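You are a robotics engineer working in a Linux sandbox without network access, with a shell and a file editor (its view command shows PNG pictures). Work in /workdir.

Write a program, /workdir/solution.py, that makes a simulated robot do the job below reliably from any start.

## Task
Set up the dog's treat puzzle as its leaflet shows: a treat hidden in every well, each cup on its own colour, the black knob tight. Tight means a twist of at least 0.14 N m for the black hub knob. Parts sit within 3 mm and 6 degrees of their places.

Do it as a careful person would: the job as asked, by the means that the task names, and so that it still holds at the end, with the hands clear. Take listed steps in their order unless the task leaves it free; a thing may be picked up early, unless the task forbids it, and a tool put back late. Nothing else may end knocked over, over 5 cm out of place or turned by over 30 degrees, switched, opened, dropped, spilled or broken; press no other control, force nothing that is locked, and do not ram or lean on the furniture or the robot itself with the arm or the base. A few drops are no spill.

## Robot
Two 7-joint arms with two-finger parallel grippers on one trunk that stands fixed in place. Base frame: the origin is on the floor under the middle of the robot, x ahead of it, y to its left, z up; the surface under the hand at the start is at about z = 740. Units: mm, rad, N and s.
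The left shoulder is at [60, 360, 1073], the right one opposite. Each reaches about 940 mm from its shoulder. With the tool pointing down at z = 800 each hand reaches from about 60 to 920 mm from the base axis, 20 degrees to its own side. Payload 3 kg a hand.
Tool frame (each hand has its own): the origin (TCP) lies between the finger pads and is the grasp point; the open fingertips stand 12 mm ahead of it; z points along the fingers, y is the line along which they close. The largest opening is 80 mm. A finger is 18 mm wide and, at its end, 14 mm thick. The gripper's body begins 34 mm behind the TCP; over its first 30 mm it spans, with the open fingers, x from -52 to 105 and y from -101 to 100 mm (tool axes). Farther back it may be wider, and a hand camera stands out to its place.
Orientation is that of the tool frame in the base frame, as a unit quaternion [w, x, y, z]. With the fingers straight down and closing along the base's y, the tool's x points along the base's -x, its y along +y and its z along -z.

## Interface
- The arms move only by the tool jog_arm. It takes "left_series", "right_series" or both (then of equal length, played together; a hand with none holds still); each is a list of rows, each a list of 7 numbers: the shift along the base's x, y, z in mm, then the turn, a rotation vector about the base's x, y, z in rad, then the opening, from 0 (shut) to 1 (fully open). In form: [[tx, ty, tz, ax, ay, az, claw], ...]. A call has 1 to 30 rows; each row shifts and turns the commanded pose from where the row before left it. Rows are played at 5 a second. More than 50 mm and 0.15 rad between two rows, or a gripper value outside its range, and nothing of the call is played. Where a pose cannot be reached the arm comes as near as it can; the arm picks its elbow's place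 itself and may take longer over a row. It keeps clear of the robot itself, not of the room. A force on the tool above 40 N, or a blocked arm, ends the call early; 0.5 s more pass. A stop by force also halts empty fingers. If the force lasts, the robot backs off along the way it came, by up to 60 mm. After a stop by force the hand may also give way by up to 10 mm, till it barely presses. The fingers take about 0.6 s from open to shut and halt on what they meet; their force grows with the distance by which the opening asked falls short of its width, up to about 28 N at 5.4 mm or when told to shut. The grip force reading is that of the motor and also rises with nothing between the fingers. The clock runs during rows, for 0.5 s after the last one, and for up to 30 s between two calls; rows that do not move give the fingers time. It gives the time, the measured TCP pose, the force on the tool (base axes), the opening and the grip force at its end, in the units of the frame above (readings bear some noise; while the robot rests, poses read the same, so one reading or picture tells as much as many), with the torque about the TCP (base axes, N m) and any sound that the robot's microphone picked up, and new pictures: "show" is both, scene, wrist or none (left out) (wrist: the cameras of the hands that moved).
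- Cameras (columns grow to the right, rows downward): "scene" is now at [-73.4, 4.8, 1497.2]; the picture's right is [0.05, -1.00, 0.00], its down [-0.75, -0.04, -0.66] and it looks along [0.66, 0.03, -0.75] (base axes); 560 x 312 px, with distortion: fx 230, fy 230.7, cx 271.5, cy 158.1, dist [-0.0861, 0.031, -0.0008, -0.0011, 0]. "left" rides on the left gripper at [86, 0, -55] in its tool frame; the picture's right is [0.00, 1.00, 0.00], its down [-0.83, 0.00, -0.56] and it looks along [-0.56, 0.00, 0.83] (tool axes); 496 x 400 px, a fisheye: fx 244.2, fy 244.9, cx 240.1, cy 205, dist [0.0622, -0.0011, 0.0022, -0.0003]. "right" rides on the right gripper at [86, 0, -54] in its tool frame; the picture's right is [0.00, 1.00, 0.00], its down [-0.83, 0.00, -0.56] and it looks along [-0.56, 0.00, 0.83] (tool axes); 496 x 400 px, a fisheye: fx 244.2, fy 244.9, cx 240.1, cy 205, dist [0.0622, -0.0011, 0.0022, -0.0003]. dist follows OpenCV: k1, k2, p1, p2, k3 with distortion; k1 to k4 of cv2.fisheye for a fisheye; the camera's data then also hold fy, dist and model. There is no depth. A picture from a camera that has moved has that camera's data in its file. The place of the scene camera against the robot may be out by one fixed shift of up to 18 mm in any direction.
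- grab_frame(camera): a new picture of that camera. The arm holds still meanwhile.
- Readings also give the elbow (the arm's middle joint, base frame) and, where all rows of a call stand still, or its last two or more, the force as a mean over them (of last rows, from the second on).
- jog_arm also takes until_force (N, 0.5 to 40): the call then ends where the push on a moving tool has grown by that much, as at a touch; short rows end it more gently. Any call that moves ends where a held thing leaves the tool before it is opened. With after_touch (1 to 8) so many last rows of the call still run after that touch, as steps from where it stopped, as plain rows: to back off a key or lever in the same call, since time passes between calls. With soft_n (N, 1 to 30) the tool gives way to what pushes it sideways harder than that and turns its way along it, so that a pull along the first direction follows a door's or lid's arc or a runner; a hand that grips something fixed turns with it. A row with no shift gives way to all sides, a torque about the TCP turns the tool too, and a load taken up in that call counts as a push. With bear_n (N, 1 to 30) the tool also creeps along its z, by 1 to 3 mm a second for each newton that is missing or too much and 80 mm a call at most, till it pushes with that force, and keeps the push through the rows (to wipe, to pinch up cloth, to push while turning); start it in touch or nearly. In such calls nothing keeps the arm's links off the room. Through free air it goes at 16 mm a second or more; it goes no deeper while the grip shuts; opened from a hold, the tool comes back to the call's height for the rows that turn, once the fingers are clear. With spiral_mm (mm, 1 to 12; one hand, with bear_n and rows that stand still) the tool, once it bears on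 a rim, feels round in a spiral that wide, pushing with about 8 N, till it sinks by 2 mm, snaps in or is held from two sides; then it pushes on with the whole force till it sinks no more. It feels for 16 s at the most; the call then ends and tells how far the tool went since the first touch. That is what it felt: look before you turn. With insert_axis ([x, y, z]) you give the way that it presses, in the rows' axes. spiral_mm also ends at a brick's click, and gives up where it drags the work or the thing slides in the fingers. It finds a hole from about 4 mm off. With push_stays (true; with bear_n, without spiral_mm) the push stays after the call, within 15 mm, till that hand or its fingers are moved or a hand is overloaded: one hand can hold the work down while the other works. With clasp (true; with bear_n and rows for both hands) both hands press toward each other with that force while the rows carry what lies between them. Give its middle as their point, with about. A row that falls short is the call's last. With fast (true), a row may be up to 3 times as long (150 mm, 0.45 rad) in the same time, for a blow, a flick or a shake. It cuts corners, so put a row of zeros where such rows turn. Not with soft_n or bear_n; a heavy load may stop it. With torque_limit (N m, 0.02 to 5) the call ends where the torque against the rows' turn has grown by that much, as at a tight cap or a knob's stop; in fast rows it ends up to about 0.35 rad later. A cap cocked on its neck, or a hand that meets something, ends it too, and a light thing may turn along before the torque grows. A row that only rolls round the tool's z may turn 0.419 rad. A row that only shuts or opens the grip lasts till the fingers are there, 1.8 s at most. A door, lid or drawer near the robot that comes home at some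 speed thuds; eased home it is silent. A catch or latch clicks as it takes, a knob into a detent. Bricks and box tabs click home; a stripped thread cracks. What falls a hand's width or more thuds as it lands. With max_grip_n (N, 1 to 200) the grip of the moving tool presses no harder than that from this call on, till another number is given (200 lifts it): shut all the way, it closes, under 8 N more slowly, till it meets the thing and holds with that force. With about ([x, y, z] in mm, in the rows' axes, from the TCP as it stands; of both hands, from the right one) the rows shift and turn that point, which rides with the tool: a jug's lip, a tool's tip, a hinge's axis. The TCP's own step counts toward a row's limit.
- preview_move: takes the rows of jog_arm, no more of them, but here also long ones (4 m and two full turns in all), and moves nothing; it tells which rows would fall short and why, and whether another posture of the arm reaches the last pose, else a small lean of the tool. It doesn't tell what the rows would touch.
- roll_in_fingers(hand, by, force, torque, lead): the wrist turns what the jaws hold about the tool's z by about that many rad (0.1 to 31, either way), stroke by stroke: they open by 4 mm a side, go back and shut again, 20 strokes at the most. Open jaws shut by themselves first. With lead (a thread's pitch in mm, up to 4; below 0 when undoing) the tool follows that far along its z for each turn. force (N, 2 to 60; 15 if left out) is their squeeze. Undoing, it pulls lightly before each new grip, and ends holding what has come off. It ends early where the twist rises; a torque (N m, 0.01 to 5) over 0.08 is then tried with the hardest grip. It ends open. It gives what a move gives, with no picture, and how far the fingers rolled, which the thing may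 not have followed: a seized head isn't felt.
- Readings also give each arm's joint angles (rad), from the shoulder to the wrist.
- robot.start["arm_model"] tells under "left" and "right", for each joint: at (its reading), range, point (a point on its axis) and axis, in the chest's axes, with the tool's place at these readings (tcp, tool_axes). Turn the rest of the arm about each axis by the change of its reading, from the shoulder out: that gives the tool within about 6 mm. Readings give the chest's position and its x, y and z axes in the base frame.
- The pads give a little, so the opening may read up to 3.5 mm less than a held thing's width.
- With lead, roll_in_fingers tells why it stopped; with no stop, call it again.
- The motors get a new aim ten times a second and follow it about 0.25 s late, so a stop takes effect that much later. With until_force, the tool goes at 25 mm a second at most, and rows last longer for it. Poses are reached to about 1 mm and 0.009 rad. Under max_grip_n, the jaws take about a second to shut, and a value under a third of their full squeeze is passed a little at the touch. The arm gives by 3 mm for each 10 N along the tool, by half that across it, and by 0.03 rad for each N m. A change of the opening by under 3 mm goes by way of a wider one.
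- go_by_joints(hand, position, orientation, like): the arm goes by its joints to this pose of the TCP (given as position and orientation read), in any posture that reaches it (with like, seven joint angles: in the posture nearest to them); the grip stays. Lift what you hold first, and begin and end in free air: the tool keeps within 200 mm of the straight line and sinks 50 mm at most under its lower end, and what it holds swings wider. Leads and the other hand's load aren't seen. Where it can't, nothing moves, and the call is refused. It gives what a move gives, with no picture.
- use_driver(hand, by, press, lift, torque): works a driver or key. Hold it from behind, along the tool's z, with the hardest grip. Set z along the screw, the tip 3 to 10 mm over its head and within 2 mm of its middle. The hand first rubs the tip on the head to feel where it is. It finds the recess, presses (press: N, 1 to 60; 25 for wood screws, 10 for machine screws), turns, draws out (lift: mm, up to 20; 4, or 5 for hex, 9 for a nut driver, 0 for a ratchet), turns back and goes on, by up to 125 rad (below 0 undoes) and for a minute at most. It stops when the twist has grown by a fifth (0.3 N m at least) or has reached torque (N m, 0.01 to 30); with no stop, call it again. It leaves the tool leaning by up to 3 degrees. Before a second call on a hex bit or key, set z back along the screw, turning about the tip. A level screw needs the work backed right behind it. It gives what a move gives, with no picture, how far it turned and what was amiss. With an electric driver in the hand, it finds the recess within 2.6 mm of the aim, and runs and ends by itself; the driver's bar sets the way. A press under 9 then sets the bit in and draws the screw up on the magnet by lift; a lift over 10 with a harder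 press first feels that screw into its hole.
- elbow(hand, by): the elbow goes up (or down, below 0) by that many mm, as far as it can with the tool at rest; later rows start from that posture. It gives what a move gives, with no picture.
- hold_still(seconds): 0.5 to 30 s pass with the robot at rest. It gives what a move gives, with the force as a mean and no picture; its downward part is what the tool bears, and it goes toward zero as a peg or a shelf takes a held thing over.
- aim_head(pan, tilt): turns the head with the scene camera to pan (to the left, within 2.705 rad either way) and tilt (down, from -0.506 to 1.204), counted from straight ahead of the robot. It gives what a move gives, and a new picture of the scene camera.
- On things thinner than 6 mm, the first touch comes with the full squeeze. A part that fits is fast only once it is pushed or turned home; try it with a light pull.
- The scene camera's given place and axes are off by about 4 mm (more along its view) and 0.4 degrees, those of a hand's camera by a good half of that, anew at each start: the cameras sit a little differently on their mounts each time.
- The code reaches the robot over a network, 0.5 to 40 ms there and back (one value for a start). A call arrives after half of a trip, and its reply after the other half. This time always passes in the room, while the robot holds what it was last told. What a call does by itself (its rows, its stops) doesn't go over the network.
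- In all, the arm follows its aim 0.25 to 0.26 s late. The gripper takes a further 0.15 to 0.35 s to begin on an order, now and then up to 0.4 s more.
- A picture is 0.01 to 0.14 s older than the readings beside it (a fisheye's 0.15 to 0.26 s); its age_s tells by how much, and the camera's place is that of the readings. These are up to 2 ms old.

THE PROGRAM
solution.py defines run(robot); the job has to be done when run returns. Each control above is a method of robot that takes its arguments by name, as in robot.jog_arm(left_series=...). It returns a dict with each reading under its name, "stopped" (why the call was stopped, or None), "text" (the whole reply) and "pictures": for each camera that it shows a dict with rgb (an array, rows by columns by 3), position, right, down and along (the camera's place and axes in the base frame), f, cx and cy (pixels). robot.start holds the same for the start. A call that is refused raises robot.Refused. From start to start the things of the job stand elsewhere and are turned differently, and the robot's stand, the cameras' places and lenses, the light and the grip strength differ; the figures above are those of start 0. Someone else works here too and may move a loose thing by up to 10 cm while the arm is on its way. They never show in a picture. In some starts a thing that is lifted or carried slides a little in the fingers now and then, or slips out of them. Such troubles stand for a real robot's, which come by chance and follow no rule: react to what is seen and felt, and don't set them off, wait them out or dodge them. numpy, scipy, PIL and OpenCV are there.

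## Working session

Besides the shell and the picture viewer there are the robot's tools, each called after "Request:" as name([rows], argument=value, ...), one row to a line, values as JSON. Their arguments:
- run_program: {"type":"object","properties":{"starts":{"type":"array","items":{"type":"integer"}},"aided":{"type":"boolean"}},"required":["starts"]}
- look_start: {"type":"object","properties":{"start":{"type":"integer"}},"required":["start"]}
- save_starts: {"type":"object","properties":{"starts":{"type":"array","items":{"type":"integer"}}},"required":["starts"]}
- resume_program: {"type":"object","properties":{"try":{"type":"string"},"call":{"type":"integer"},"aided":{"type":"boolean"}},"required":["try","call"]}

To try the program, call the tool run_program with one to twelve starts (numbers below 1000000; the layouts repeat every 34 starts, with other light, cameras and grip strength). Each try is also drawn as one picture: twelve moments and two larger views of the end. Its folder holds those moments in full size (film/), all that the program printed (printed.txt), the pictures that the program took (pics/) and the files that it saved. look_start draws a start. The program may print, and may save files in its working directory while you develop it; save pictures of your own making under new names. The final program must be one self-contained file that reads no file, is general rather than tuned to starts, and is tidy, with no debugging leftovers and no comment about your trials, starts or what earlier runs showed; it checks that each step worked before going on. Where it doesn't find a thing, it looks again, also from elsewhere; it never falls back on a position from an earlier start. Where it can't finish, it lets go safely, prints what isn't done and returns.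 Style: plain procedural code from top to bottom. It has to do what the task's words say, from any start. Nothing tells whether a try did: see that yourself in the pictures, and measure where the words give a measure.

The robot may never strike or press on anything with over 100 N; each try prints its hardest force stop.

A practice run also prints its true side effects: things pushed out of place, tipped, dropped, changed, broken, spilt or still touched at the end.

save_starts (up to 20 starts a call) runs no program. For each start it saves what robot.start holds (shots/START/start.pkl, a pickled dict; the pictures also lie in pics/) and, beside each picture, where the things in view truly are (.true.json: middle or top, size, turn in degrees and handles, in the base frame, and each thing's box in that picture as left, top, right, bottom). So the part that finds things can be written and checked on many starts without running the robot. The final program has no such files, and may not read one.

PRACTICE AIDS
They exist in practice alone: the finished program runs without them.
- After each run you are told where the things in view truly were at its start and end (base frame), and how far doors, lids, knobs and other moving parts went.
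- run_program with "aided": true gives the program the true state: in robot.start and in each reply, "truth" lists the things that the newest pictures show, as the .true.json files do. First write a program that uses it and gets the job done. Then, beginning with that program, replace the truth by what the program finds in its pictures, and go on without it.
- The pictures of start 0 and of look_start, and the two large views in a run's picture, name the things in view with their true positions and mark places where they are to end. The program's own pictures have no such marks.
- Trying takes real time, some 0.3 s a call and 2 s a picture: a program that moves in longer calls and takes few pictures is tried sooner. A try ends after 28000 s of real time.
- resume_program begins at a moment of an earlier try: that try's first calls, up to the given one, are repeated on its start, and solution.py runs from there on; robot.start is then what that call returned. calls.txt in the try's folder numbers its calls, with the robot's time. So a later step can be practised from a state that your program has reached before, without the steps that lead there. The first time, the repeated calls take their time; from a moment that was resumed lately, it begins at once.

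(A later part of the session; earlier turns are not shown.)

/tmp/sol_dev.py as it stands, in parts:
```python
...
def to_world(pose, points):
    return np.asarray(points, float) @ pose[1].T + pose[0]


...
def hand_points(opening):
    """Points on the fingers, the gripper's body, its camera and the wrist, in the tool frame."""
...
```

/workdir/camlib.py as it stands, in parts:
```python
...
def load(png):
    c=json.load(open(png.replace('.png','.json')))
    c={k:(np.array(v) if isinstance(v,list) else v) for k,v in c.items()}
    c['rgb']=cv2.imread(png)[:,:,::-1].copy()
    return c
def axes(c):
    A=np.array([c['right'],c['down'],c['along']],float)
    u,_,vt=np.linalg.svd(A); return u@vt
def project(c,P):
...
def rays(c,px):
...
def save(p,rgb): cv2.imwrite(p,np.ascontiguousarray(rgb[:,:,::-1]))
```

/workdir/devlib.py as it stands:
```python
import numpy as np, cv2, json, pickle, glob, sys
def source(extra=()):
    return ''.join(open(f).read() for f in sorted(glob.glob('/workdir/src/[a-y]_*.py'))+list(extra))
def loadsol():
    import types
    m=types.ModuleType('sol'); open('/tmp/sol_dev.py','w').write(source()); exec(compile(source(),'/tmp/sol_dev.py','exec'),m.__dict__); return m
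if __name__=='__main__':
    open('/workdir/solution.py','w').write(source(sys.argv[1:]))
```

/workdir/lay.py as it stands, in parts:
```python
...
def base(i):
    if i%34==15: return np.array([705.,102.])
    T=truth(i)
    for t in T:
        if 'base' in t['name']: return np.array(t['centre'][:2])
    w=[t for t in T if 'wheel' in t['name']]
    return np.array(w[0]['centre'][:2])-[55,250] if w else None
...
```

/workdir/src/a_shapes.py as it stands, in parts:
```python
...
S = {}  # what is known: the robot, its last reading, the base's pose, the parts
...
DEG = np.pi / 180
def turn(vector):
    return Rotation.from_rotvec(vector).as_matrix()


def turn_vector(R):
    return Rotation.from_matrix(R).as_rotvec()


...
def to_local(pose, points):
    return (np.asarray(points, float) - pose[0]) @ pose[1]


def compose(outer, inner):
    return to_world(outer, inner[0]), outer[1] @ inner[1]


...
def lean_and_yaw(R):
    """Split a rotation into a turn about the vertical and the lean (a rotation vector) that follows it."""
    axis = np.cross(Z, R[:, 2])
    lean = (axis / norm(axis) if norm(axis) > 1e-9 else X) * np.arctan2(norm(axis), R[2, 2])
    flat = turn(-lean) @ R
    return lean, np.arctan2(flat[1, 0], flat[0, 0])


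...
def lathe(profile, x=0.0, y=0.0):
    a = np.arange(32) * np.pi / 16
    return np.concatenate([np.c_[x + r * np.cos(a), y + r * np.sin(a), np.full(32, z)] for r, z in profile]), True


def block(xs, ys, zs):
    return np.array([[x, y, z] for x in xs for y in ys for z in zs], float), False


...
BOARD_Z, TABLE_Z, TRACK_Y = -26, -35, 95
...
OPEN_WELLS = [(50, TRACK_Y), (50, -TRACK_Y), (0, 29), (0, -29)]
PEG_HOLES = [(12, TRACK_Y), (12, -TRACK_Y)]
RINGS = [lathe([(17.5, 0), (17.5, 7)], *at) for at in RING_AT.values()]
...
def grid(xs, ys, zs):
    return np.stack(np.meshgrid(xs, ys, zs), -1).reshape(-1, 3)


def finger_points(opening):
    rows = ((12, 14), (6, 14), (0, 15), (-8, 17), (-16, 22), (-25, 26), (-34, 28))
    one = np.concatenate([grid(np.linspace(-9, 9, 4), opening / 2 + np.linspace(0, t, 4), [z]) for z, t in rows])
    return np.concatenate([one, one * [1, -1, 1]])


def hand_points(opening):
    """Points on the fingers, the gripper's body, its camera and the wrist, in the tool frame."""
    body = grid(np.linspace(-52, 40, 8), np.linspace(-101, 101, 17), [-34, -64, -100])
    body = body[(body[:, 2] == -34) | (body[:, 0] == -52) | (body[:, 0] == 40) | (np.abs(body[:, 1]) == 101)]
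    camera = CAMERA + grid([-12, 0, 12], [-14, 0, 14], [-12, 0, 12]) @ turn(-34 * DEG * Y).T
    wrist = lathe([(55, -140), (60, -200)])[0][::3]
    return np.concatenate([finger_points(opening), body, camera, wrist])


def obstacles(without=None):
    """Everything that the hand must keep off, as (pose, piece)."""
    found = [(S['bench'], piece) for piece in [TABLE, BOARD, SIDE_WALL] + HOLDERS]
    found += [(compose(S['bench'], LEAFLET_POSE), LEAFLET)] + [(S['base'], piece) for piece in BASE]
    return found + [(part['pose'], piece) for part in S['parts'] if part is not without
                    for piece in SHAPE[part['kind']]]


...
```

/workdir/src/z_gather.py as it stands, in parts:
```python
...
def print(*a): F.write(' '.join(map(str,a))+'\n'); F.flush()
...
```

Request:
run_program(starts=[73,83,90,70,100,95,75,96], aided=true)

```text
start 73: the program ran to its end; ended at 131 s after 140 calls; force stops 0; side effects: none; picture: runs/011_start73/film.png
truly, at the start (base frame, mm): liver treat middle [484.0, 236.0, 757.0], turned 31.0 degrees; liver treat middle [498.0, 391.0, 757.0], turned 4.0 degrees; liver treat middle [492.0, -61.0, 757.0], turned -96.0 degrees; liver treat middle [446.0, -114.0, 751.0], turned 92.0 degrees; liver treat middle [383.0, 40.0, 748.0], turned -52.0 degrees; liver treat middle [446.0, -51.0, 748.0], turned -7.0 degrees; liver treat middle [446.0, -237.0, 752.0], turned 85.0 degrees; red hiding cup middle [720.0, -153.0, 766.0], turned -90.0 degrees; yellow hiding cup middle [804.0, -313.0, 763.0], turned 127.0 degrees; green hiding cup middle [720.0, -303.0, 766.0], turned -90.0 degrees; orange sliding cover middle [328.0, 112.0, 755.0], turned 41.0 degrees; white locking peg middle [449.0, 9.0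, 762.0], turned -103.0 degrees; orange sliding cover middle [585.0, 347.0, 764.0], turned -90.0 degrees; white locking peg middle [379.0, -33.0, 762.0], turned -109.0 degrees; purple spinner wheel middle [710.0, 302.0, 759.0], turned -90.0 degrees; black hub knob middle [783.0, -233.0, 757.0], turned -113.0 degrees
truly, at the end (base frame, mm): liver treat middle [484.0, 236.0, 757.0], turned 31.0 degrees; liver treat middle [492.0, -61.0, 757.0], turned -96.0 degrees; liver treat middle [446.0, -114.0, 751.0], turned 92.0 degrees; liver treat middle [383.0, 40.0, 748.0], turned -52.0 degrees; liver treat middle [446.0, -51.0, 748.0], turned -7.0 degrees; liver treat middle [446.0, -237.0, 752.0], turned 85.0 degrees; red hiding cup middle [720.0, -153.0, 766.0], turned -90.0 degrees; yellow hiding cup middle [804.0, -313.0, 763.0], turned 127.0 degrees; green hiding cup middle [720.0, -303.0, 766.0], turned -90.0 degrees; orange sliding cover middle [328.0, 112.0, 755.0], turned 41.0 degrees; white locking peg middle [449.0, 9.0, 762.0], turned -103.0 degrees; orange sliding cover middle [585.0, 347.0, 764.0], turned -90.0 degrees; white locking peg middle [379.0, -33.0, 762.0], turned -109.0 degrees; purple spinner wheel middle [710.0, 302.0, 759.0], turned -90.0 degrees; black hub knob middle [783.0, -233.0, 757.0], turned -113.0 degrees; dog treat puzzle leaflet middle [894.0, 52.0, 873.0], turned -90.0 degrees

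start 83: the program ran to its end; ended at 129 s after 139 calls; force stops 0; side effects: none; picture: runs/011_start83/film.png
truly, at the start (base frame, mm): liver treat middle [441.0, 121.0, 748.0], turned -99.0 degrees; liver treat middle [534.0, 333.0, 757.0], turned -137.0 degrees; liver treat middle [558.0, -114.0, 757.0], turned -65.0 degrees; liver treat middle [459.0, -28.0, 748.0], turned -121.0 degrees; liver treat middle [573.0, -217.0, 757.0], turned -82.0 degrees; liver treat middle [496.0, -176.0, 748.0], turned 24.0 degrees; liver treat middle [471.0, 54.0, 748.0], turned -124.0 degrees; red hiding cup middle [770.0, -103.0, 766.0], turned -90.0 degrees; yellow hiding cup middle [921.0, -208.0, 757.0], turned 95.0 degrees; green hiding cup middle [854.0, -164.0, 763.0], turned 167.0 degrees; orange sliding cover middle [395.0, 265.0, 755.0], turned -158.0 degrees; white locking peg middle [675.0, -113.0, 771.0], turned -90.0 degrees; orange sliding cover middle [635.0, 397.0, 764.0], turned -90.0 degrees; white locking peg middle [520.0, -222.0, 771.0], turned 45.0 degrees; purple spinner wheel middle [502.0, 213.0, 758.0], turned -156.0 degrees; black hub knob middle [500.0, -111.0, 754.0], turned 50.0 degrees
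truly, at the end (base frame, mm): liver treat middle [441.0, 121.0, 748.0], turned -99.0 degrees; liver treat middle [534.0, 333.0, 757.0], turned -137.0 degrees; liver treat middle [558.0, -114.0, 757.0], turned -65.0 degrees; liver treat middle [459.0, -28.0, 748.0], turned -121.0 degrees; liver treat middle [573.0, -217.0, 757.0], turned -82.0 degrees; liver treat middle [496.0, -176.0, 748.0], turned 24.0 degrees; liver treat middle [471.0, 54.0, 748.0], turned -124.0 degrees; red hiding cup middle [770.0, -103.0, 766.0], turned -90.0 degrees; yellow hiding cup middle [921.0, -208.0, 757.0], turned 95.0 degrees; green hiding cup middle [884.0, -169.0, 757.0], turned 160.0 degrees; orange sliding cover middle [395.0, 265.0, 755.0], turned -158.0 degrees; white locking peg middle [675.0, -113.0, 771.0], turned -90.0 degrees; orange sliding cover middle [635.0, 397.0, 764.0], turned -90.0 degrees; white locking peg middle [520.0, -222.0, 771.0], turned 45.0 degrees; purple spinner wheel middle [502.0, 213.0, 758.0], turned -156.0 degrees; black hub knob middle [500.0, -111.0, 754.0], turned 50.0 degrees

start 90: the program ran to its end; ended at 124 s after 140 calls; force stops 0; side effects: none; picture: runs/011_start90/film.png
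truly, at the start (base frame, mm): liver treat middle [448.0, -45.0, 748.0], turned -171.0 degrees; liver treat middle [443.0, -3.0, 751.0], turned 93.0 degrees; liver treat middle [509.0, 208.0, 757.0], turned 7.0 degrees; liver treat middle [360.0, 22.0, 748.0], turned -12.0 degrees; liver treat middle [396.0, -25.0, 748.0], turned -78.0 degrees; liver treat middle [521.0, -231.0, 757.0], turned 57.0 degrees; liver treat middle [360.0, -108.0, 748.0], turned 46.0 degrees; red hiding cup middle [720.0, -253.0, 766.0], turned -90.0 degrees; yellow hiding cup middle [720.0, -328.0, 766.0], turned -90.0 degrees; green hiding cup middle [818.0, -346.0, 757.0], turned 114.0 degrees; orange sliding cover middle [585.0, 167.0, 764.0], turned -90.0 degrees; white locking peg middle [417.0, -86.0, 751.0], turned -102.0 degrees; orange sliding cover middle [585.0, 247.0, 764.0], turned -90.0 degrees; white locking peg middle [468.0, -279.0, 771.0], turned 104.0 degrees; purple spinner wheel middle [710.0, 202.0, 759.0], turned -90.0 degrees; black hub knob middle [480.0, -347.0, 757.0], turned 127.0 degrees
truly, at the end (base frame, mm): liver treat middle [448.0, -45.0, 748.0], turned -171.0 degrees; liver treat middle [443.0, -3.0, 751.0], turned 93.0 degrees; liver treat middle [509.0, 208.0, 757.0], turned 7.0 degrees; liver treat middle [360.0, 22.0, 748.0], turned -12.0 degrees; liver treat middle [396.0, -25.0, 748.0], turned -78.0 degrees; liver treat middle [521.0, -231.0, 757.0], turned 57.0 degrees; liver treat middle [360.0, -108.0, 748.0], turned 46.0 degrees; red hiding cup middle [720.0, -253.0, 766.0], turned -90.0 degrees; yellow hiding cup middle [720.0, -328.0, 766.0], turned -90.0 degrees; green hiding cup middle [818.0, -346.0, 757.0], turned 114.0 degrees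; orange sliding cover middle [585.0, 167.0, 764.0], turned -90.0 degrees; white locking peg middle [417.0, -86.0, 751.0], turned -102.0 degrees; orange sliding cover middle [585.0, 247.0, 764.0], turned -90.0 degrees; white locking peg middle [468.0, -279.0, 771.0], turned 104.0 degrees; purple spinner wheel middle [710.0, 202.0, 759.0], turned -90.0 degrees; black hub knob middle [480.0, -347.0, 757.0], turned 127.0 degrees

start 70: the program ran to its end; ended at 128 s after 140 calls; force stops 0; side effects: none; picture: runs/011_start70/film.png
truly, at the start (base frame, mm): liver treat middle [562.0, -86.0, 757.0], turned 64.0 degrees; liver treat middle [542.0, 286.0, 757.0], turned -27.0 degrees; liver treat middle [575.0, -179.0, 757.0], turned -1.0 degrees; liver treat middle [572.0, -290.0, 757.0], turned -45.0 degrees; liver treat middle [433.0, 122.0, 748.0], turned 166.0 degrees; liver treat middle [559.0, 53.0, 757.0], turned 92.0 degrees; liver treat middle [449.0, 45.0, 748.0], turned 138.0 degrees; red hiding cup middle [539.0, -17.0, 766.0], turned 45.0 degrees; yellow hiding cup middle [770.0, -228.0, 766.0], turned -90.0 degrees; green hiding cup middle [770.0, -303.0, 766.0], turned -90.0 degrees; orange sliding cover middle [535.0, 228.0, 764.0], turned -179.0 degrees; white locking peg middle [828.0, -363.0, 762.0], turned -15.0 degrees; orange sliding cover middle [535.0, 368.0, 764.0], turned 27.0 degrees; white locking peg middle [496.0, -150.0, 762.0], turned -39.0 degrees; purple spinner wheel middle [760.0, 302.0, 759.0], turned -90.0 degrees; black hub knob middle [845.0, -207.0, 756.0], turned 174.0 degrees
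truly, at the end (base frame, mm): liver treat middle [562.0, -86.0, 757.0], turned 64.0 degrees; liver treat middle [542.0, 286.0, 757.0], turned -27.0 degrees; liver treat middle [575.0, -179.0, 757.0], turned -1.0 degrees; liver treat middle [572.0, -290.0, 757.0], turned -45.0 degrees; liver treat middle [433.0, 122.0, 748.0], turned 166.0 degrees; liver treat middle [559.0, 53.0, 757.0], turned 92.0 degrees; liver treat middle [449.0, 45.0, 748.0], turned 138.0 degrees; red hiding cup middle [539.0, -17.0, 766.0], turned 45.0 degrees; yellow hiding cup middle [770.0, -228.0, 766.0], turned -90.0 degrees; green hiding cup middle [770.0, -303.0, 766.0], turned -90.0 degrees; orange sliding cover middle [535.0, 228.0, 764.0], turned -179.0 degrees; white locking peg middle [828.0, -363.0, 762.0], turned -15.0 degrees; orange sliding cover middle [535.0, 368.0, 764.0], turned 27.0 degrees; white locking peg middle [496.0, -150.0, 762.0], turned -39.0 degrees; purple spinner wheel middle [760.0, 302.0, 759.0], turned -90.0 degrees; black hub knob middle [845.0, -207.0, 756.0], turned 174.0 degrees

start 100: the program ran to its end; ended at 126 s after 138 calls; force stops 0; side effects: none; picture: runs/011_start100/film.png
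truly, at the start (base frame, mm): liver treat middle [497.0, 249.0, 751.0], turned 91.0 degrees; liver treat middle [545.0, -92.0, 757.0], turned -176.0 degrees; liver treat middle [500.0, 67.0, 752.0], turned 135.0 degrees; liver treat middle [479.0, 145.0, 748.0], turned 155.0 degrees; liver treat middle [446.0, -109.0, 748.0], turned 112.0 degrees; liver treat middle [494.0, -175.0, 748.0], turned -162.0 degrees; liver treat middle [500.0, -37.0, 752.0], turned 35.0 degrees; red hiding cup middle [427.0, -46.0, 757.0], turned 30.0 degrees; yellow hiding cup middle [770.0, -278.0, 766.0], turned -90.0 degrees; green hiding cup middle [770.0, -353.0, 766.0], turned -90.0 degrees; orange sliding cover middle [635.0, 217.0, 764.0], turned -90.0 degrees; white locking peg middle [927.0, -365.0, 762.0], turned 153.0 degrees; orange sliding cover middle [635.0, 297.0, 764.0], turned -90.0 degrees; white locking peg middle [543.0, -131.0, 771.0], turned 171.0 degrees; purple spinner wheel middle [760.0, 252.0, 759.0], turned -90.0 degrees; black hub knob middle [555.0, -232.0, 757.0], turned 83.0 degrees
truly, at the end (base frame, mm): liver treat middle [497.0, 249.0, 751.0], turned 91.0 degrees; liver treat middle [545.0, -92.0, 757.0], turned -176.0 degrees; liver treat middle [479.0, 145.0, 748.0], turned 155.0 degrees; liver treat middle [446.0, -109.0, 748.0], turned 112.0 degrees; liver treat middle [494.0, -175.0, 748.0], turned -162.0 degrees; red hiding cup middle [427.0, -46.0, 757.0], turned 30.0 degrees; yellow hiding cup middle [770.0, -278.0, 766.0], turned -90.0 degrees; green hiding cup middle [770.0, -353.0, 766.0], turned -90.0 degrees; orange sliding cover middle [635.0, 217.0, 764.0], turned -90.0 degrees; white locking peg middle [927.0, -365.0,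 762.0], turned 153.0 degrees; orange sliding cover middle [635.0, 297.0, 764.0], turned -90.0 degrees; white locking peg middle [543.0, -131.0, 771.0], turned 171.0 degrees; purple spinner wheel middle [760.0, 252.0, 759.0], turned -90.0 degrees; black hub knob middle [555.0, -232.0, 757.0], turned 83.0 degrees; dog treat puzzle leaflet middle [944.0, 2.0, 873.0], turned -90.0 degrees; treat puzzle base middle [705.0, 2.0, 779.0], turned -90.0 degrees

start 95: the program ran to its end; ended at 133 s after 137 calls; force stops 0; side effects: none; picture: runs/011_start95/film.png
truly, at the start (base frame, mm): liver treat middle [420.0, 142.0, 748.0], turned -63.0 degrees; liver treat middle [493.0, 357.0, 748.0], turned -62.0 degrees; liver treat middle [499.0, -101.0, 748.0], turned -77.0 degrees; liver treat middle [553.0, 62.0, 757.0], turned -56.0 degrees; liver treat middle [497.0, 82.0, 748.0], turned 131.0 degrees; liver treat middle [518.0, 2.0, 757.0], turned 41.0 degrees; liver treat middle [498.0, 142.0, 751.0], turned -89.0 degrees; red hiding cup middle [770.0, -103.0, 766.0], turned -90.0 degrees; yellow hiding cup middle [770.0, -178.0, 766.0], turned -90.0 degrees; green hiding cup middle [857.0, -230.0, 762.0], turned 147.0 degrees; orange sliding cover middle [515.0, 200.0, 764.0], turned 86.0 degrees; white locking peg middle [569.0, -133.0, 771.0], turned 6.0 degrees; orange sliding cover middle [635.0, 397.0, 764.0], turned -90.0 degrees; white locking peg middle [877.0, -155.0, 762.0], turned -75.0 degrees; purple spinner wheel middle [760.0, 352.0, 759.0], turned -90.0 degrees; black hub knob middle [523.0, -151.0, 757.0], turned 157.0 degrees
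truly, at the end (base frame, mm): liver treat middle [420.0, 142.0, 748.0], turned -63.0 degrees; liver treat middle [499.0, -101.0, 748.0], turned -77.0 degrees; liver treat middle [518.0, 2.0, 757.0], turned 41.0 degrees; red hiding cup middle [770.0, -103.0, 766.0], turned -90.0 degrees; yellow hiding cup middle [770.0, -178.0, 766.0], turned -90.0 degrees; green hiding cup middle [857.0, -230.0, 762.0], turned 147.0 degrees; orange sliding cover middle [515.0, 200.0, 764.0], turned 86.0 degrees; white locking peg middle [569.0, -133.0, 771.0], turned 6.0 degrees; orange sliding cover middle [635.0, 397.0, 764.0], turned -90.0 degrees; white locking peg middle [877.0, -155.0, 762.0], turned -75.0 degrees; purple spinner wheel middle [760.0, 352.0, 759.0], turned -90.0 degrees; black hub knob middle [523.0, -151.0, 757.0], turned 157.0 degrees; treat puzzle base middle [705.0, 102.0, 779.0], turned -90.0 degrees; dog treat puzzle leaflet middle [944.0, 102.0, 873.0], turned -90.0 degrees; birch puzzle board middle [675.0, 102.0, 750.0], turned -90.0 degrees

start 75: the program ran to its end; ended at 131 s after 140 calls; force stops 0; side effects: none; picture: runs/011_start75/film.png
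truly, at the start (base frame, mm): liver treat middle [482.0, 161.0, 757.0], turned -109.0 degrees; liver treat middle [510.0, -245.0, 757.0], turned -114.0 degrees; liver treat middle [449.0, -148.0, 752.0], turned 151.0 degrees; liver treat middle [301.0, 47.0, 748.0], turned 10.0 degrees; liver treat middle [389.0, -23.0, 748.0], turned -106.0 degrees; liver treat middle [375.0, -219.0, 748.0], turned 20.0 degrees; liver treat middle [392.0, -175.0, 748.0], turned -83.0 degrees; red hiding cup middle [720.0, -253.0, 766.0], turned -90.0 degrees; yellow hiding cup middle [852.0, -384.0, 757.0], turned 126.0 degrees; green hiding cup middle [720.0, -403.0, 766.0], turned -90.0 degrees; orange sliding cover middle [805.0, 238.0, 761.0], turned 149.0 degrees; white locking peg middle [519.0, -344.0, 771.0], turned -28.0 degrees; orange sliding cover middle [361.0, 95.0, 755.0], turned 79.0 degrees; white locking peg middle [504.0, -124.0, 771.0], turned 15.0 degrees; purple spinner wheel middle [710.0, 202.0, 759.0], turned -90.0 degrees; black hub knob middle [469.0, -355.0, 757.0], turned -24.0 degrees
truly, at the end (base frame, mm): liver treat middle [482.0, 161.0, 757.0], turned -109.0 degrees; liver treat middle [510.0, -245.0, 757.0], turned -114.0 degrees; liver treat middle [449.0, -148.0, 752.0], turned 151.0 degrees; liver treat middle [301.0, 47.0, 748.0], turned 10.0 degrees; liver treat middle [389.0, -23.0, 748.0], turned -106.0 degrees; liver treat middle [375.0, -219.0, 748.0], turned 20.0 degrees; liver treat middle [392.0, -175.0, 748.0], turned -83.0 degrees; red hiding cup middle [720.0, -253.0, 766.0], turned -90.0 degrees; yellow hiding cup middle [852.0, -384.0, 757.0], turned 126.0 degrees; green hiding cup middle [720.0, -403.0, 766.0], turned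 -90.0 degrees; orange sliding cover middle [805.0, 238.0, 761.0], turned 149.0 degrees; white locking peg middle [519.0, -344.0, 771.0], turned -28.0 degrees; orange sliding cover middle [361.0, 95.0, 755.0], turned 79.0 degrees; white locking peg middle [504.0, -124.0, 771.0], turned 15.0 degrees; purple spinner wheel middle [710.0, 202.0, 759.0], turned -90.0 degrees; black hub knob middle [469.0, -355.0, 757.0], turned -24.0 degrees

start 96: the program ran to its end; ended at 132 s after 139 calls; force stops 0; side effects: none; picture: runs/011_start96/film.png
truly, at the start (base frame, mm): liver treat middle [604.0, 190.0, 757.0], turned -178.0 degrees; liver treat middle [607.0, 388.0, 757.0], turned -118.0 degrees; liver treat middle [466.0, 103.0, 748.0], turned -83.0 degrees; liver treat middle [529.0, 207.0, 748.0], turned 47.0 degrees; liver treat middle [584.0, 116.0, 757.0], turned -65.0 degrees; liver treat middle [512.0, 142.0, 748.0], turned 110.0 degrees; liver treat middle [547.0, -122.0, 748.0], turned 132.0 degrees; red hiding cup middle [820.0, -103.0, 766.0], turned -90.0 degrees; yellow hiding cup middle [906.0, -197.0, 762.0], turned 99.0 degrees; green hiding cup middle [820.0, -253.0, 766.0], turned -90.0 degrees; orange sliding cover middle [535.0, 354.0, 759.0], turned 90.0 degrees; white locking peg middle [725.0, -113.0, 771.0], turned -90.0 degrees; orange sliding cover middle [473.0, 274.0, 755.0], turned 29.0 degrees; white locking peg middle [600.0, -158.0, 771.0], turned -21.0 degrees; purple spinner wheel middle [810.0, 352.0, 759.0], turned -90.0 degrees; black hub knob middle [550.0, -52.0, 754.0], turned 102.0 degrees
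truly, at the end (base frame, mm): liver treat middle [584.0, 116.0, 757.0], turned -65.0 degrees; liver treat middle [547.0, -122.0, 748.0], turned 132.0 degrees; red hiding cup middle [820.0, -103.0, 766.0], turned -90.0 degrees; yellow hiding cup middle [906.0, -197.0, 762.0], turned 99.0 degrees; green hiding cup middle [820.0, -253.0, 766.0], turned -90.0 degrees; orange sliding cover middle [535.0, 354.0, 759.0], turned 90.0 degrees; white locking peg middle [725.0, -113.0, 771.0], turned -90.0 degrees; orange sliding cover middle [473.0, 274.0, 755.0], turned 29.0 degrees; white locking peg middle [600.0, -158.0, 771.0], turned -21.0 degrees; purple spinner wheel middle [810.0, 352.0, 759.0], turned -90.0 degrees; black hub knob middle [550.0, -52.0, 754.0], turned 102.0 degrees; treat puzzle base middle [755.0, 102.0, 779.0], turned -90.0 degrees; birch puzzle board middle [725.0, 102.0, 750.0], turned -90.0 degrees; dog treat puzzle leaflet middle [994.0, 128.0, 873.0], turned -90.0 degrees
```

```bash
cd /workdir; for i in 73 83 90 70 100 95 75 96; do cp runs/011_start$i/log.pkl data/g$i.pkl; tail -1 runs/011_start$i/log.txt; grep -h "False\|no view" runs/011_start$i/log.txt; done
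python3 - <<'E'
from devlib import *
import camlib as cl
s=loadsol()
L=[p for p in pickle.load(open('data/g77.pkl','rb')) if p['tag']=='hand']; T=[]
for p in L:
    im=cv2.resize(p['rgb'],None,fx=2,fy=2,interpolation=cv2.INTER_CUBIC)
    for q in s.project(p,s.to_world(p['extra'],s.hand_points(60))): cv2.circle(im,tuple(int(v) for v in (q*2+.5).round()),1,(255,0,255),-1)
    T.append(im[::-1,::-1])
cl.save('view/a.png',np.vstack([np.hstack(T[:2]),np.hstack(T[2:])]))
E
```

```text
pictures 49 real 202.46576976776123
pictures 49 real 209.893146276474
pictures 49 real 193.86829328536987
pictures 49 real 200.37191891670227
pictures 48 real 198.81728649139404
pictures 48 real 211.49814558029175
pictures 49 real 215.36479377746582
pictures 49 real 219.89529514312744
```

View /workdir/view/a.png

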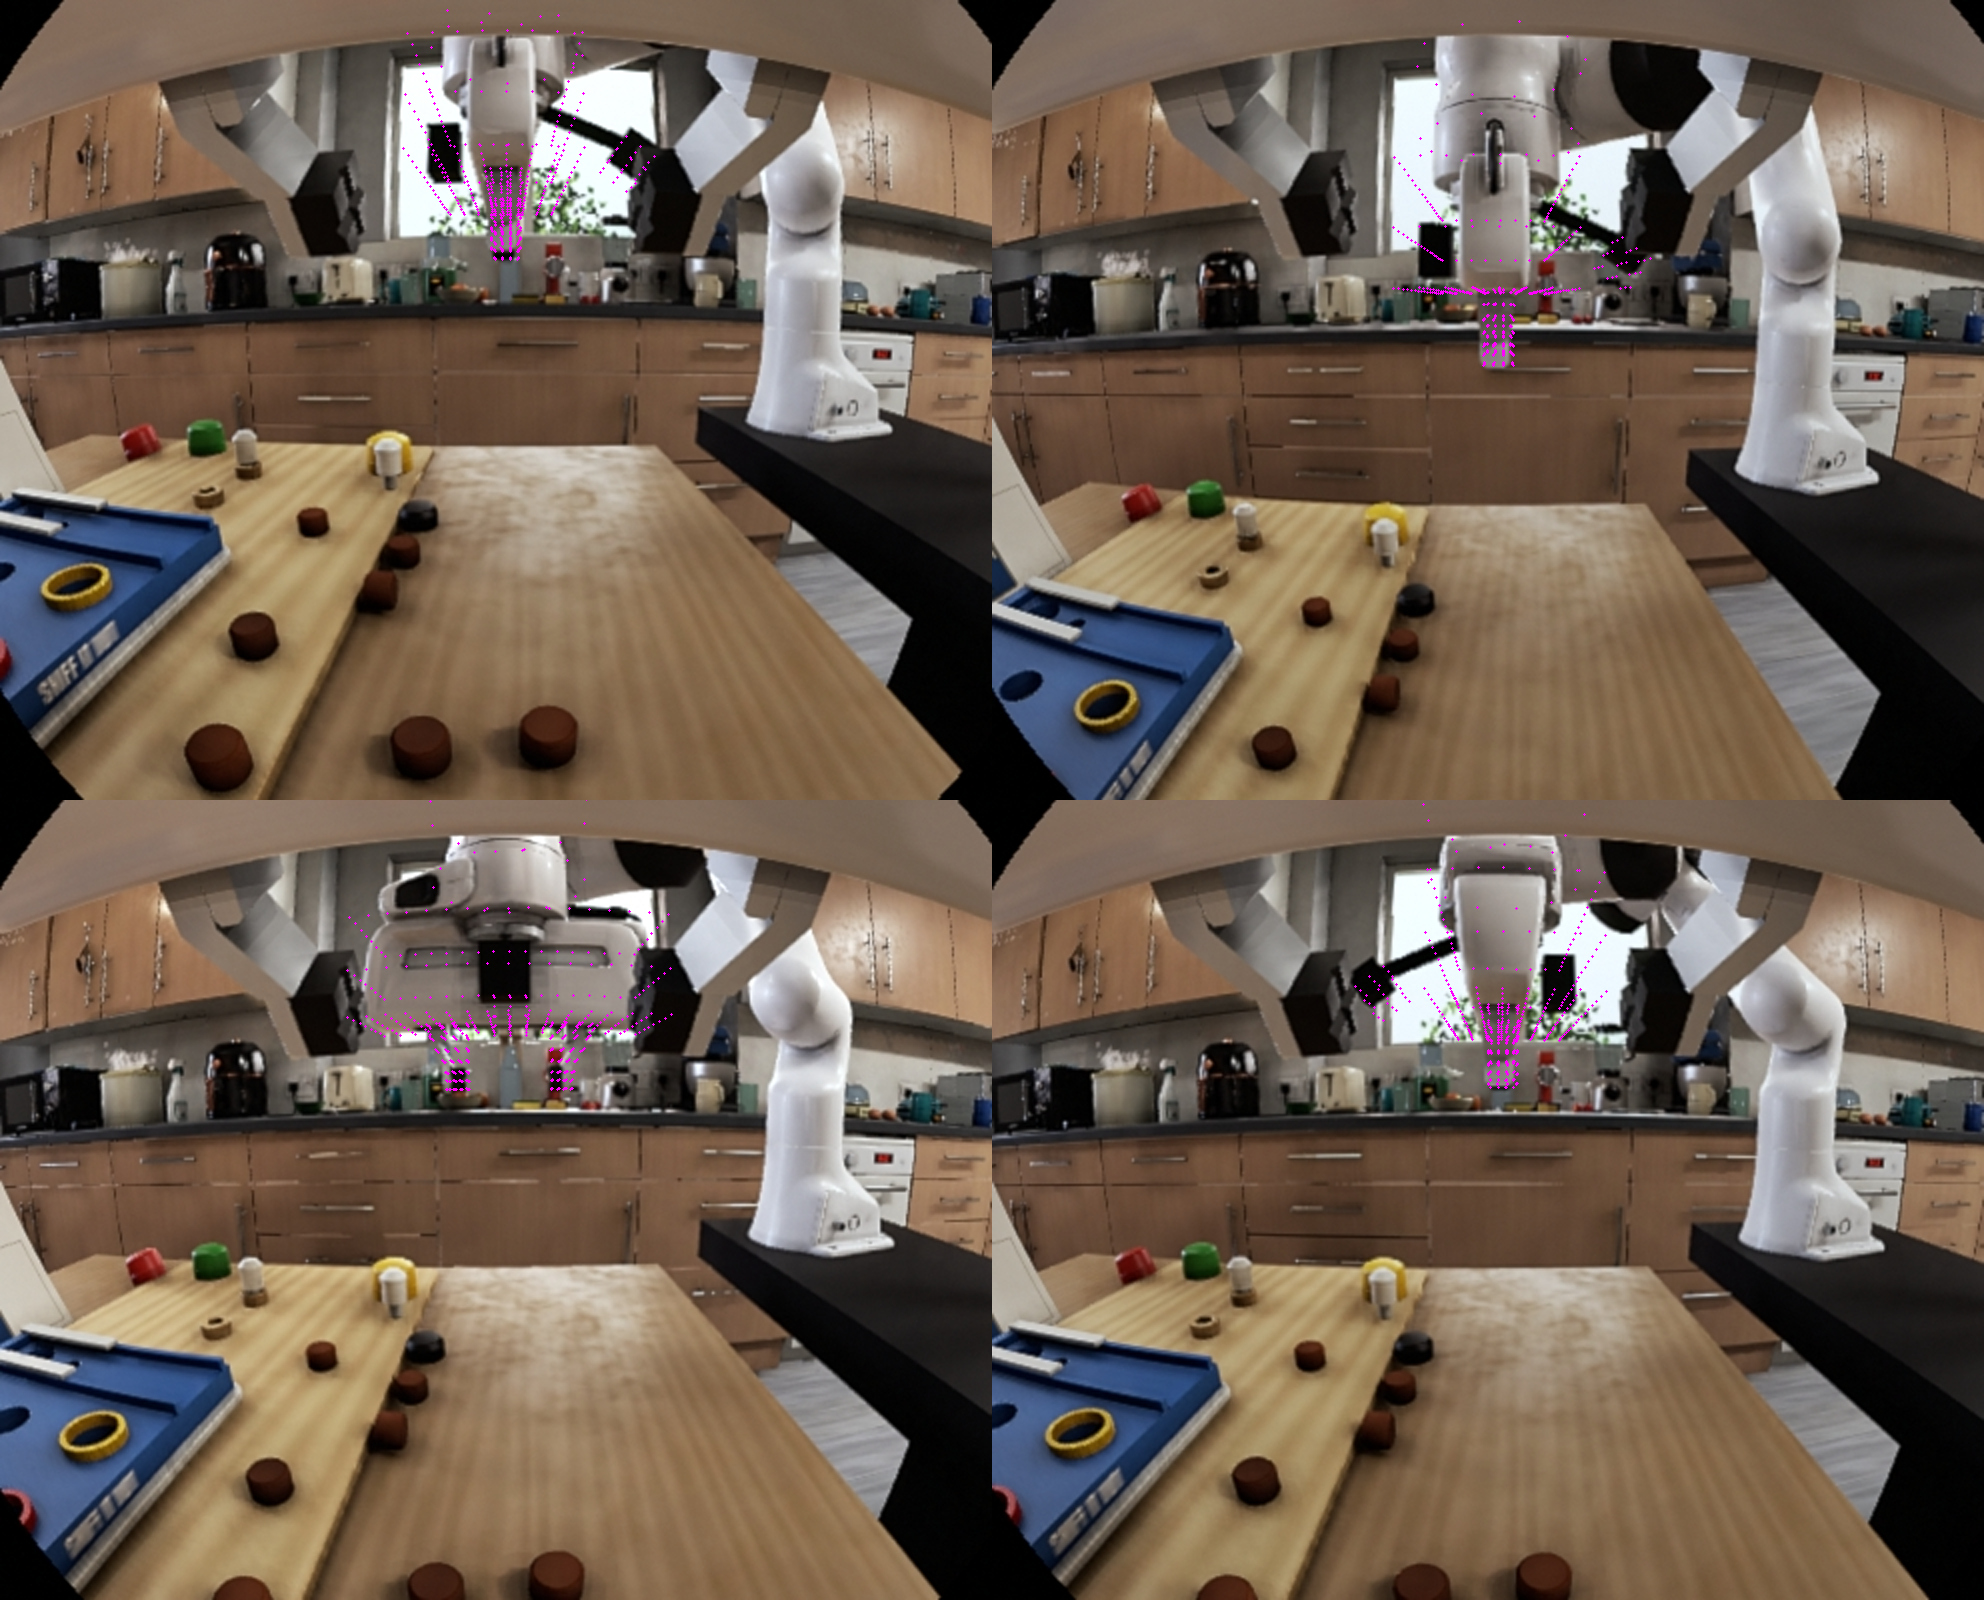

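```bash
cd /workdir; python3 - <<'E'
s=open('src/a_shapes.py').read()
a=s.index('def hand_points'); b=s.index('def obstacles')
s=s[:a]+'''def hand_points(opening):
    """Points on the fingers, the gripper's body, the box and the camera on it, and the wrist, in the tool frame."""
    span = np.linspace(-101, 101, 21)
    return np.concatenate([
        finger_points(opening), grid([-20, -7, 7, 20], span, [-34]), grid([-25, 25], span, [-55, -78, -100]),
        grid([-52, -41, -30], [-21, -7, 7, 21], [-40, -61, -82]), grid([45, 60], [0], [-66]),
        np.array([91, 0, -62]) + grid([-11, 0, 11], [-13, 0, 13], [-9, 9]) @ turn(-34 * DEG * Y).T,
        lathe([(50, -110), (58, -150), (62, -200)])[0][::3]])


'''+s[b:]
open('src/a_shapes.py','w').write(s)
E
cat > src/d_fit.py <<'E'


# ---------------------------------------------------------------- colours and outlines

# Limits of log(red / green), log(blue / green) and log brightness, each against the wood's.
COLOUR = dict(treat=((0.24, 0.85), (-0.5, 0.45), (-9, -0.2)), cover=((0.24, 9), (-9, -0.35), (-9, 9)),
              peg=((-0.4, 0.08), (0.16, 0.6), (-0.45, 9)), wheel=((0.0, 9), (0.6, 9), (-9, 9)),
              knob=((-0.45, 0.2), (-0.3, 0.6), (-9, -0.7)), green=((-9, -0.35), (-9, 0.2), (-9, 9)),
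              yellow=((-0.35, 0.33), (-9, -0.3), (-9, 9)), red=((0.62, 9), (-0.42, 0.6), (-1.2, 9)))


def pixel_grid(picture, step=1):
    rows, columns = picture['rgb'].shape[:2]
    return np.stack(np.meshgrid(np.arange(0, columns, step), np.arange(0, rows, step)), -1)


def hit(picture, pixels, height):
    """Where the rays of pixels meet a level plane (far away if they don't)."""
    ray, eye = rays(picture, pixels), picture['pose'][0]
    return eye + ray * ((height - eye[2]) / np.minimum(ray[..., 2], -1e-3))[..., None]


def silhouette(picture, solids, margin=0):
    """The pixels that solids cover."""
    mask = np.zeros(picture['rgb'].shape[:2], np.uint8)
    for pose, piece in solids:
        if np.all(to_local(picture['pose'], to_world(pose, piece[0]))[:, 2] > -100):
            pixels = rim(picture, pose, piece[0], 4)[1]
            cv2.fillPoly(mask, [np.round(pixels).astype(np.int32)], 1)
    return cv2.dilate(mask, np.ones((2 * margin + 1, 2 * margin + 1))) > 0


def prepare(picture):
    """Note which pixels are not hidden by the hand, and their colours against the wood."""
    pixels = pixel_grid(picture)
    middle = (pixels - [picture['cx'], picture['cy']]) / picture['f']
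    fingers = [(picture['tool'], block((-10, 10), (s * picture['opening'] / 2, s * (picture['opening'] / 2 + t)), zs))
               for s in (1, -1) for t, zs in ((17, (12, -12)), (28, (-12, -40)))]
    picture['free'] = (norm(middle, axis=-1) < 1.15) & (middle[..., 1] < 0.7 - 0.17 * middle[..., 0] ** 2)
    picture['free'] &= ~silhouette(picture, fingers, 3)
    logs = np.log(cv2.GaussianBlur(picture['rgb'].astype(np.float32), (0, 0), 0.7) + 6)
    ratios = np.stack([logs[..., 0] - logs[..., 1], logs[..., 2] - logs[..., 1], logs.max(2)], -1)
    at = to_local(S['bench'], hit(picture, pixels[::4, ::4], S['bench'][0][2] + BOARD_Z))
    wood = picture['free'][::4, ::4] & (np.abs(at[..., 0] + 150) < 290) & (np.abs(at[..., 1]) < 400)
    wood &= np.abs(ratios[::4, ::4, 1] + 0.45) < 0.35
    if wood.sum() > 300:
        S['wood'][picture['hand']] = np.median(ratios[::4, ::4][wood], 0)
    picture['colour'] = ratios - S['wood'][picture['hand']]
    picture['light'] = (picture['rgb'].astype(np.float32) / 255) ** 2.2
    picture['cues'] = {'rail': picture['light'][..., 0], 'hole': -picture['light'][..., 2]}


def cue(picture, kind):
    """An image that is high on things of this kind: from 0 to 1 for the parts."""
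    if kind not in picture['cues']:
        low, high = np.array(COLOUR[kind], np.float32).T
        margin = np.minimum(picture['colour'] - low, high - picture['colour']) / np.float32([0.2, 0.2, 0.5])
        picture['cues'][kind] = np.clip(margin.min(2) + 0.5, 0, 1)
    return picture['cues'][kind]


def rim(picture, pose, corners, spacing):
    """Points along the outline of a convex piece, with their pixels and outward normals."""
    sight = to_world(pose, corners) - picture['pose'][0]
    ahead = sight.mean(0) / norm(sight.mean(0))
    across = np.cross(ahead, picture['pose'][1][:, 1])
    flat = np.c_[sight @ across, sight @ np.cross(ahead, across)] / np.maximum(sight @ ahead, 1)[:, None]
    loop = corners[cv2.convexHull(1000 * flat.astype(np.float32), returnPoints=False)[:, 0]]
    loop = np.vstack([loop, loop[:1]])
    lengths = np.r_[0, np.cumsum(norm(np.diff(project(picture, to_world(pose, loop)), axis=0), axis=1))]
    steps = np.linspace(0, lengths[-1], max(8, int(lengths[-1] / spacing)), endpoint=False)
    points = np.stack([np.interp(steps, lengths, loop[:, k]) for k in range(3)], 1)
    pixels = project(picture, to_world(pose, points))
    normals = (np.roll(pixels, -1, 0) - np.roll(pixels, 1, 0)) @ [[0, -1], [1, 0]]
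    normals *= np.sign(np.sum(normals * (pixels - pixels.mean(0)))) / (norm(normals, axis=1, keepdims=True) + 1e-9)
    return points, pixels, normals


def outline(picture, pose, shape, hidden=None):
    """The points of a shape's outline that are in plain view, with their pixels and outward normals."""
    rims = [rim(picture, pose, piece[0], 2.5) for piece in shape]
    found = []
    for points, pixels, normals in rims:
        at = np.round(pixels + 1.5 * normals).astype(int)
        keep = np.all((at > 3) & (at < np.array(picture['free'].shape[::-1]) - 4), axis=1)
        for mask in [picture['free']] + ([] if hidden is None else [~hidden]):
            keep[keep] = mask[at[keep, 1], at[keep, 0]]
        for _, other, _ in rims:
            if other is not pixels:
                near = keep & np.all((at > other.min(0)) & (at < other.max(0)), axis=1)
                loop = other.astype(np.float32)
                keep[near] = [cv2.pointPolygonTest(loop, (int(u), int(v)), False) < 0 for u, v in at[near]]
        found.append((points[keep], pixels[keep], normals[keep]))
    return [np.concatenate(column) for column in zip(*found)]


def slopes(image, pixels, normals, offsets):
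    """How fast an image falls outward, at these offsets along each normal."""
    at = (pixels[:, None] + normals[:, None] * np.r_[offsets[0] - 1, offsets[0] - 0.5, offsets, offsets[-1] + 0.5,
                                                     offsets[-1] + 1][:, None]).astype(np.float32)
    line = cv2.remap(image, at, None, cv2.INTER_LINEAR, borderMode=cv2.BORDER_REPLICATE)
    return (line[:, :-4] + line[:, 1:-3] - line[:, 3:-1] - line[:, 4:]) / 3


def peaks(strength, offsets, reach):
    """The offset of the peak in each row, near ones preferred, and its height."""
    rows = np.arange(len(strength))
    best = np.argmax((strength * np.exp(-0.5 * (offsets / reach) ** 2))[:, 2:-2], 1) + 2
    best += np.argmax(np.stack([strength[rows, best + k] for k in (-1, 0, 1)]), 0) - 1
    before, top, after = (strength[rows, best + k] for k in (-1, 0, 1))
    return offsets[best] + 0.25 * np.clip((after - before) / (2 * top - before - after + 1e-9), -2, 2), top


def edges(picture, kind, pixels, normals, reach):
    """How far out along each normal the edge of a thing lies, and how clear it is (0 to 1)."""
    offsets = np.arange(-reach - 1, reach + 1.1, 0.5)
    found, top = peaks(slopes(cue(picture, kind), pixels, normals, offsets), offsets, reach)
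    if kind not in COLOUR:
        return found, np.clip(top / (0.3 * np.percentile(top, 75) + 0.002), 0, 1)
    if reach <= 3 and S.get('fine', True):
        near = np.arange(-2.5, 2.6, 0.5)
        change = norm(slopes(picture['light'] ** S.get('gam', 0.7), pixels + normals * found[:, None], normals, near), axis=2)
        found = found + peaks(change, near, 1.5)[0]
    return found, np.clip(top / 0.12 - 0.25, 0, 1)


def fit(pictures, features, start, spread, reaches, axes=np.eye(3), mount_spread=None):
    """Move a thing from the pose start till its outlines lie on the pictures' edges.

    features lists (kind of cue, shape). spread tells how far the thing may be from start, along and about
    the axes. With mount_spread the camera's mounting is fitted as well.
    Returns the pose, for each picture the share of the outline that fits, and the mounting's correction.
    """
    spread = np.r_[spread, S.get('swell', 0.4), [] if mount_spread is None else mount_spread]
    x = np.zeros(len(spread))

    def state(x):
        pose = start[0] + axes @ x[:3], turn(axes @ x[3:6]) @ start[1]
        if mount_spread is None:
            return pose, pictures, None
        mount = x[7:10], turn(x[10:])
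        return pose, [dict(picture, pose=compose(picture['pose'], mount)) for picture in pictures], mount

    def misses(x):
        pose, views, _ = state(x)
        return np.concatenate([np.sum((project(views[k], to_world(pose, points)) - edge) * normals, 1) + x[6]
                               for k, points, edge, normals, _ in seen])

    for reach in reaches:
        pose, views, _ = state(x)
        seen = []
        for k, view in enumerate(views):
            for kind, shape in features:
                points, pixels, normals = outline(view, pose, shape, view.get('hidden'))
                if len(points):
                    offset, clear = edges(view, kind, pixels, normals, reach)
                    seen.append((k, points, pixels + normals * offset[:, None], normals, clear))
        if not seen:
            return start, np.zeros(len(pictures)), None
        clear = np.concatenate([entry[4] for entry in seen])
        miss = misses(x)
        slope = np.stack([misses(x + step) - miss for step in np.diag(spread * 1e-3)], 1) * 1e3
        change = np.zeros(len(x))
        for _ in range(3):
            weight = 0.3 * clear / (1 + ((miss + slope @ change) / max(0.6, reach / 3)) ** 2)
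            change = -np.linalg.solve(slope.T @ (slope * weight[:, None]) + np.eye(len(x)),
                                      slope.T @ (weight * miss) + x / spread)
        x = x + change * spread
    good = clear * np.exp(-0.5 * (misses(x) / 1.2) ** 2)
    which = np.concatenate([np.full(len(entry[1]), entry[0]) for entry in seen])
    pose, _, mount = state(x)
    return pose, np.array([good[which == k].sum() / max(np.sum(which == k), 12) for k in range(len(pictures))]), mount


BASE_MARKS = [('rail', [block((-12, 85), (y + 15 * s, y + 27 * s), [10.7]) for y in (TRACK_Y, -TRACK_Y) for s in (1, -1)]),
              ('hole', RINGS + [lathe([(14.5, 0)], *at) for at in OPEN_WELLS] + [lathe([(6.8, 0)], *at) for at in PEG_HOLES])]
E
cat > t3.py <<'E'
from devlib import *; from lay import base
import camlib as cl, time
s=loadsol(); np.set_printoptions(precision=2,suppress=True,linewidth=170)
out={}
for f in sorted(glob.glob('data/g*.pkl')):
    n=int(f[6:-4]); L=pickle.load(open(f,'rb')); b=np.r_[base(n%34),775]; s.S['wood']={}
    for h in s.HANDS:
        P=[p for p in L if p['tag']=='cal' and p['hand']==h]; t=time.time()
        B=next(filter(None,map(s.base_from_above,P))); s.S['bench']=s.S['base']=B; W=[]
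        for p in P: s.prepare(p); W.append(s.S['wood'][h])
        B1,q,_=s.fit(P,s.BASE_MARKS,B,[10,10,3,1e-6,1e-6,.05],(12,8,5))
        B2,q,m=s.fit(P,s.BASE_MARKS,B1,[10,10,5,1e-6,1e-6,.05],(5,3,2,2,2),mount_spread=[3]*3+[.01]*3)
        print(n,h[0],len(P),B2[0]-b,np.degrees(s.lean_and_yaw(B2[1])[1]).round(2),q,m[0],np.degrees(s.turn_vector(m[1])),'wood',np.mean(W,0),np.std(W,0),round(time.time()-t,1))
        out[n,h]=(B2,m)
pickle.dump(out,open('data/cal.pkl','wb'))
E
python3 t3.py
```

```text
100 l 6 [-0.28 -1.02 -2.14] 0.27 [0.79 0.79 0.74 0.66 0.82 0.81] [-0.88 -3.28 -0.19] [-0.35 -0.07 -0.24] wood [ 0.13 -0.29  5.3 ] [0.   0.02 0.03] 2.3
100 r 6 [-1.07 -0.41 -1.59] -0.55 [0.8  0.79 0.79 0.81 0.82 0.82] [ 0.21 -2.07 -1.28] [-0.07 -0.2   0.59] wood [ 0.18 -0.33  5.16] [0.   0.02 0.02] 1.8
101 l 6 [ 0.43  0.01 -0.78] 0.32 [0.8  0.75 0.78 0.78 0.79 0.8 ] [-0.74 -0.49  6.32] [-0.09  0.1  -0.27] wood [ 0.17 -0.34  4.92] [0.01 0.02 0.06] 1.8
101 r 6 [-0.06 -0.33 -0.84] -0.62 [0.78 0.79 0.8  0.79 0.79 0.81] [ 2.08  0.41 -3.23] [ 0.14 -0.19  0.68] wood [ 0.23 -0.39  5.17] [0.01 0.03 0.03] 1.7
69 l 6 [-0.12  0.64 -0.04] 0.11 [0.82 0.81 0.81 0.81 0.8  0.8 ] [ 3.99 -2.01 -4.81] [ 0.19  0.1  -0.04] wood [ 0.15 -0.32  5.27] [0.01 0.02 0.05] 1.8
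69 r 6 [0.58 0.45 0.36] -0.0 [0.78 0.79 0.83 0.81 0.8  0.82] [ 2.47  1.16 -1.56] [ 0.05  0.42 -0.1 ] wood [ 0.16 -0.33  5.16] [0.01 0.02 0.04] 1.5
70 l 6 [-1.01 -0.13  0.92] -0.48 [0.79 0.77 0.79 0.78 0.81 0.82] [0.66 0.3  0.98] [-0.1   0.03  0.34] wood [ 0.2  -0.42  5.17] [0.01 0.02 0.04] 1.6
70 r 6 [-0.08  0.46 -0.98] -0.42 [0.81 0.78 0.84 0.81 0.79 0.77] [-0.21 -1.41 -2.46] [-0.38  0.03  0.13] wood [ 0.24 -0.43  5.09] [0.01 0.02 0.04] 2.1
73 l 6 [-0.08 -0.68  0.58] -0.7 [0.73 0.79 0.79 0.8  0.8  0.8 ] [ 3.24  0.8  -2.87] [-0.26 -0.39  0.42] wood [ 0.17 -0.35  5.07] [0.01 0.02 0.04] 1.8
73 r 6 [-0.63 -0.13  0.54] 0.02 [0.8  0.77 0.81 0.8  0.8  0.81] [0.02 0.21 3.37] [-0.22  0.29 -0.26] wood [ 0.18 -0.37  5.03] [0.01 0.02 0.05] 1.8
75 l 6 [ 0.26 -0.51 -0.34] -0.43 [0.81 0.79 0.79 0.74 0.79 0.78] [0.28 2.22 0.36] [-0.21 -0.16  0.14] wood [ 0.08 -0.29  5.09] [0.02 0.02 0.12] 1.8
75 r 6 [-0.67 -0.54 -0.16] -0.44 [0.79 0.75 0.8  0.78 0.76 0.8 ] [ 1.06  1.29 -2.16] [-0.2  -0.33  0.3 ] wood [ 0.13 -0.31  5.18] [0.02 0.01 0.12] 1.9
77 l 6 [-0.81 -0.42  0.58] -0.13 [0.79 0.78 0.78 0.78 0.82 0.81] [-2.98  0.1  -0.87] [-0.1  -0.07  0.21] wood [ 0.2  -0.36  4.98] [0.01 0.02 0.08] 1.7
77 r 2 [ 0.71  0.44 -1.34] -0.12 [0.81 0.81] [ 0.93 -0.47 -0.4 ] [-0.09 -0.2   0.  ] wood [ 0.28 -0.42  5.01] [0.01 0.01 0.02] 0.5
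82 l 6 [ 0.52 -0.31 -0.59] -0.29 [0.77 0.79 0.77 0.77 0.79 0.79] [ 1.17  0.76 -1.42] [-0.06 -0.07  0.32] wood [ 0.16 -0.25  5.15] [0.01 0.01 0.07] 1.8
82 r 6 [-0.06 -1.18 -0.56] -0.36 [0.76 0.77 0.79 0.77 0.76 0.81] [ 1.23  0.27 -1.53] [-0.23 -0.28  0.2 ] wood [ 0.11 -0.22  5.06] [0.01 0.01 0.09] 2.0
83 l 6 [-0.78 -0.14 -0.  ] 0.4 [0.82 0.84 0.8  0.8  0.67 0.77] [-2.31  2.3   1.49] [-0.01  0.36 -0.15] wood [ 0.17 -0.32  5.13] [0.01 0.02 0.03] 1.7
83 r 6 [-0.32  0.69  0.74] 0.57 [0.79 0.65 0.8  0.78 0.77 0.79] [ 0.09  1.43 -6.49] [ 0.05  0.18 -0.68] wood [ 0.2  -0.34  5.13] [0.02 0.02 0.13] 1.8
90 l 6 [-0.23  0.36 -0.11] 0.48 [0.81 0.82 0.79 0.77 0.78 0.8 ] [-0.75  0.71  2.78] [ 0.02  0.26 -0.34] wood [ 0.2  -0.34  5.22] [0.01 0.02 0.05] 1.5
90 r 6 [0.08 0.47 1.06] 0.54 [0.8  0.79 0.83 0.8  0.78 0.77] [-0.99  0.82 -3.51] [-0.01  0.39 -0.46] wood [ 0.18 -0.33  5.21] [0.01 0.01 0.05] 1.7
95 l 6 [-0.42  0.66  0.1 ] -0.15 [0.82 0.78 0.67 0.75 0.81 0.8 ] [1.99 0.62 0.5 ] [-0.11 -0.05  0.12] wood [ 0.25 -0.4   5.07] [0.01 0.02 0.05] 1.5
95 r 6 [-0.03  0.09  0.04] -0.36 [0.72 0.75 0.81 0.78 0.78 0.8 ] [ 2.26  1.91 -1.  ] [-0.12  0.13  0.02] wood [ 0.31 -0.4   5.03] [0.01 0.02 0.09] 1.5
96 l 6 [-0.03 -0.25 -0.07] 0.06 [0.76 0.79 0.8  0.76 0.78 0.83] [ 0.43 -0.63  2.96] [ 0.14  0.2  -0.  ] wood [ 0.11 -0.27  5.22] [0.01 0.02 0.05] 2.4
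96 r 6 [ 0.58 -0.84  1.56] -0.08 [0.75 0.81 0.81 0.8  0.78 0.81] [-0.31  0.37 -7.46] [-0.19 -0.07  0.16] wood [ 0.14 -0.29  5.19] [0.01 0.02 0.06] 2.3
```

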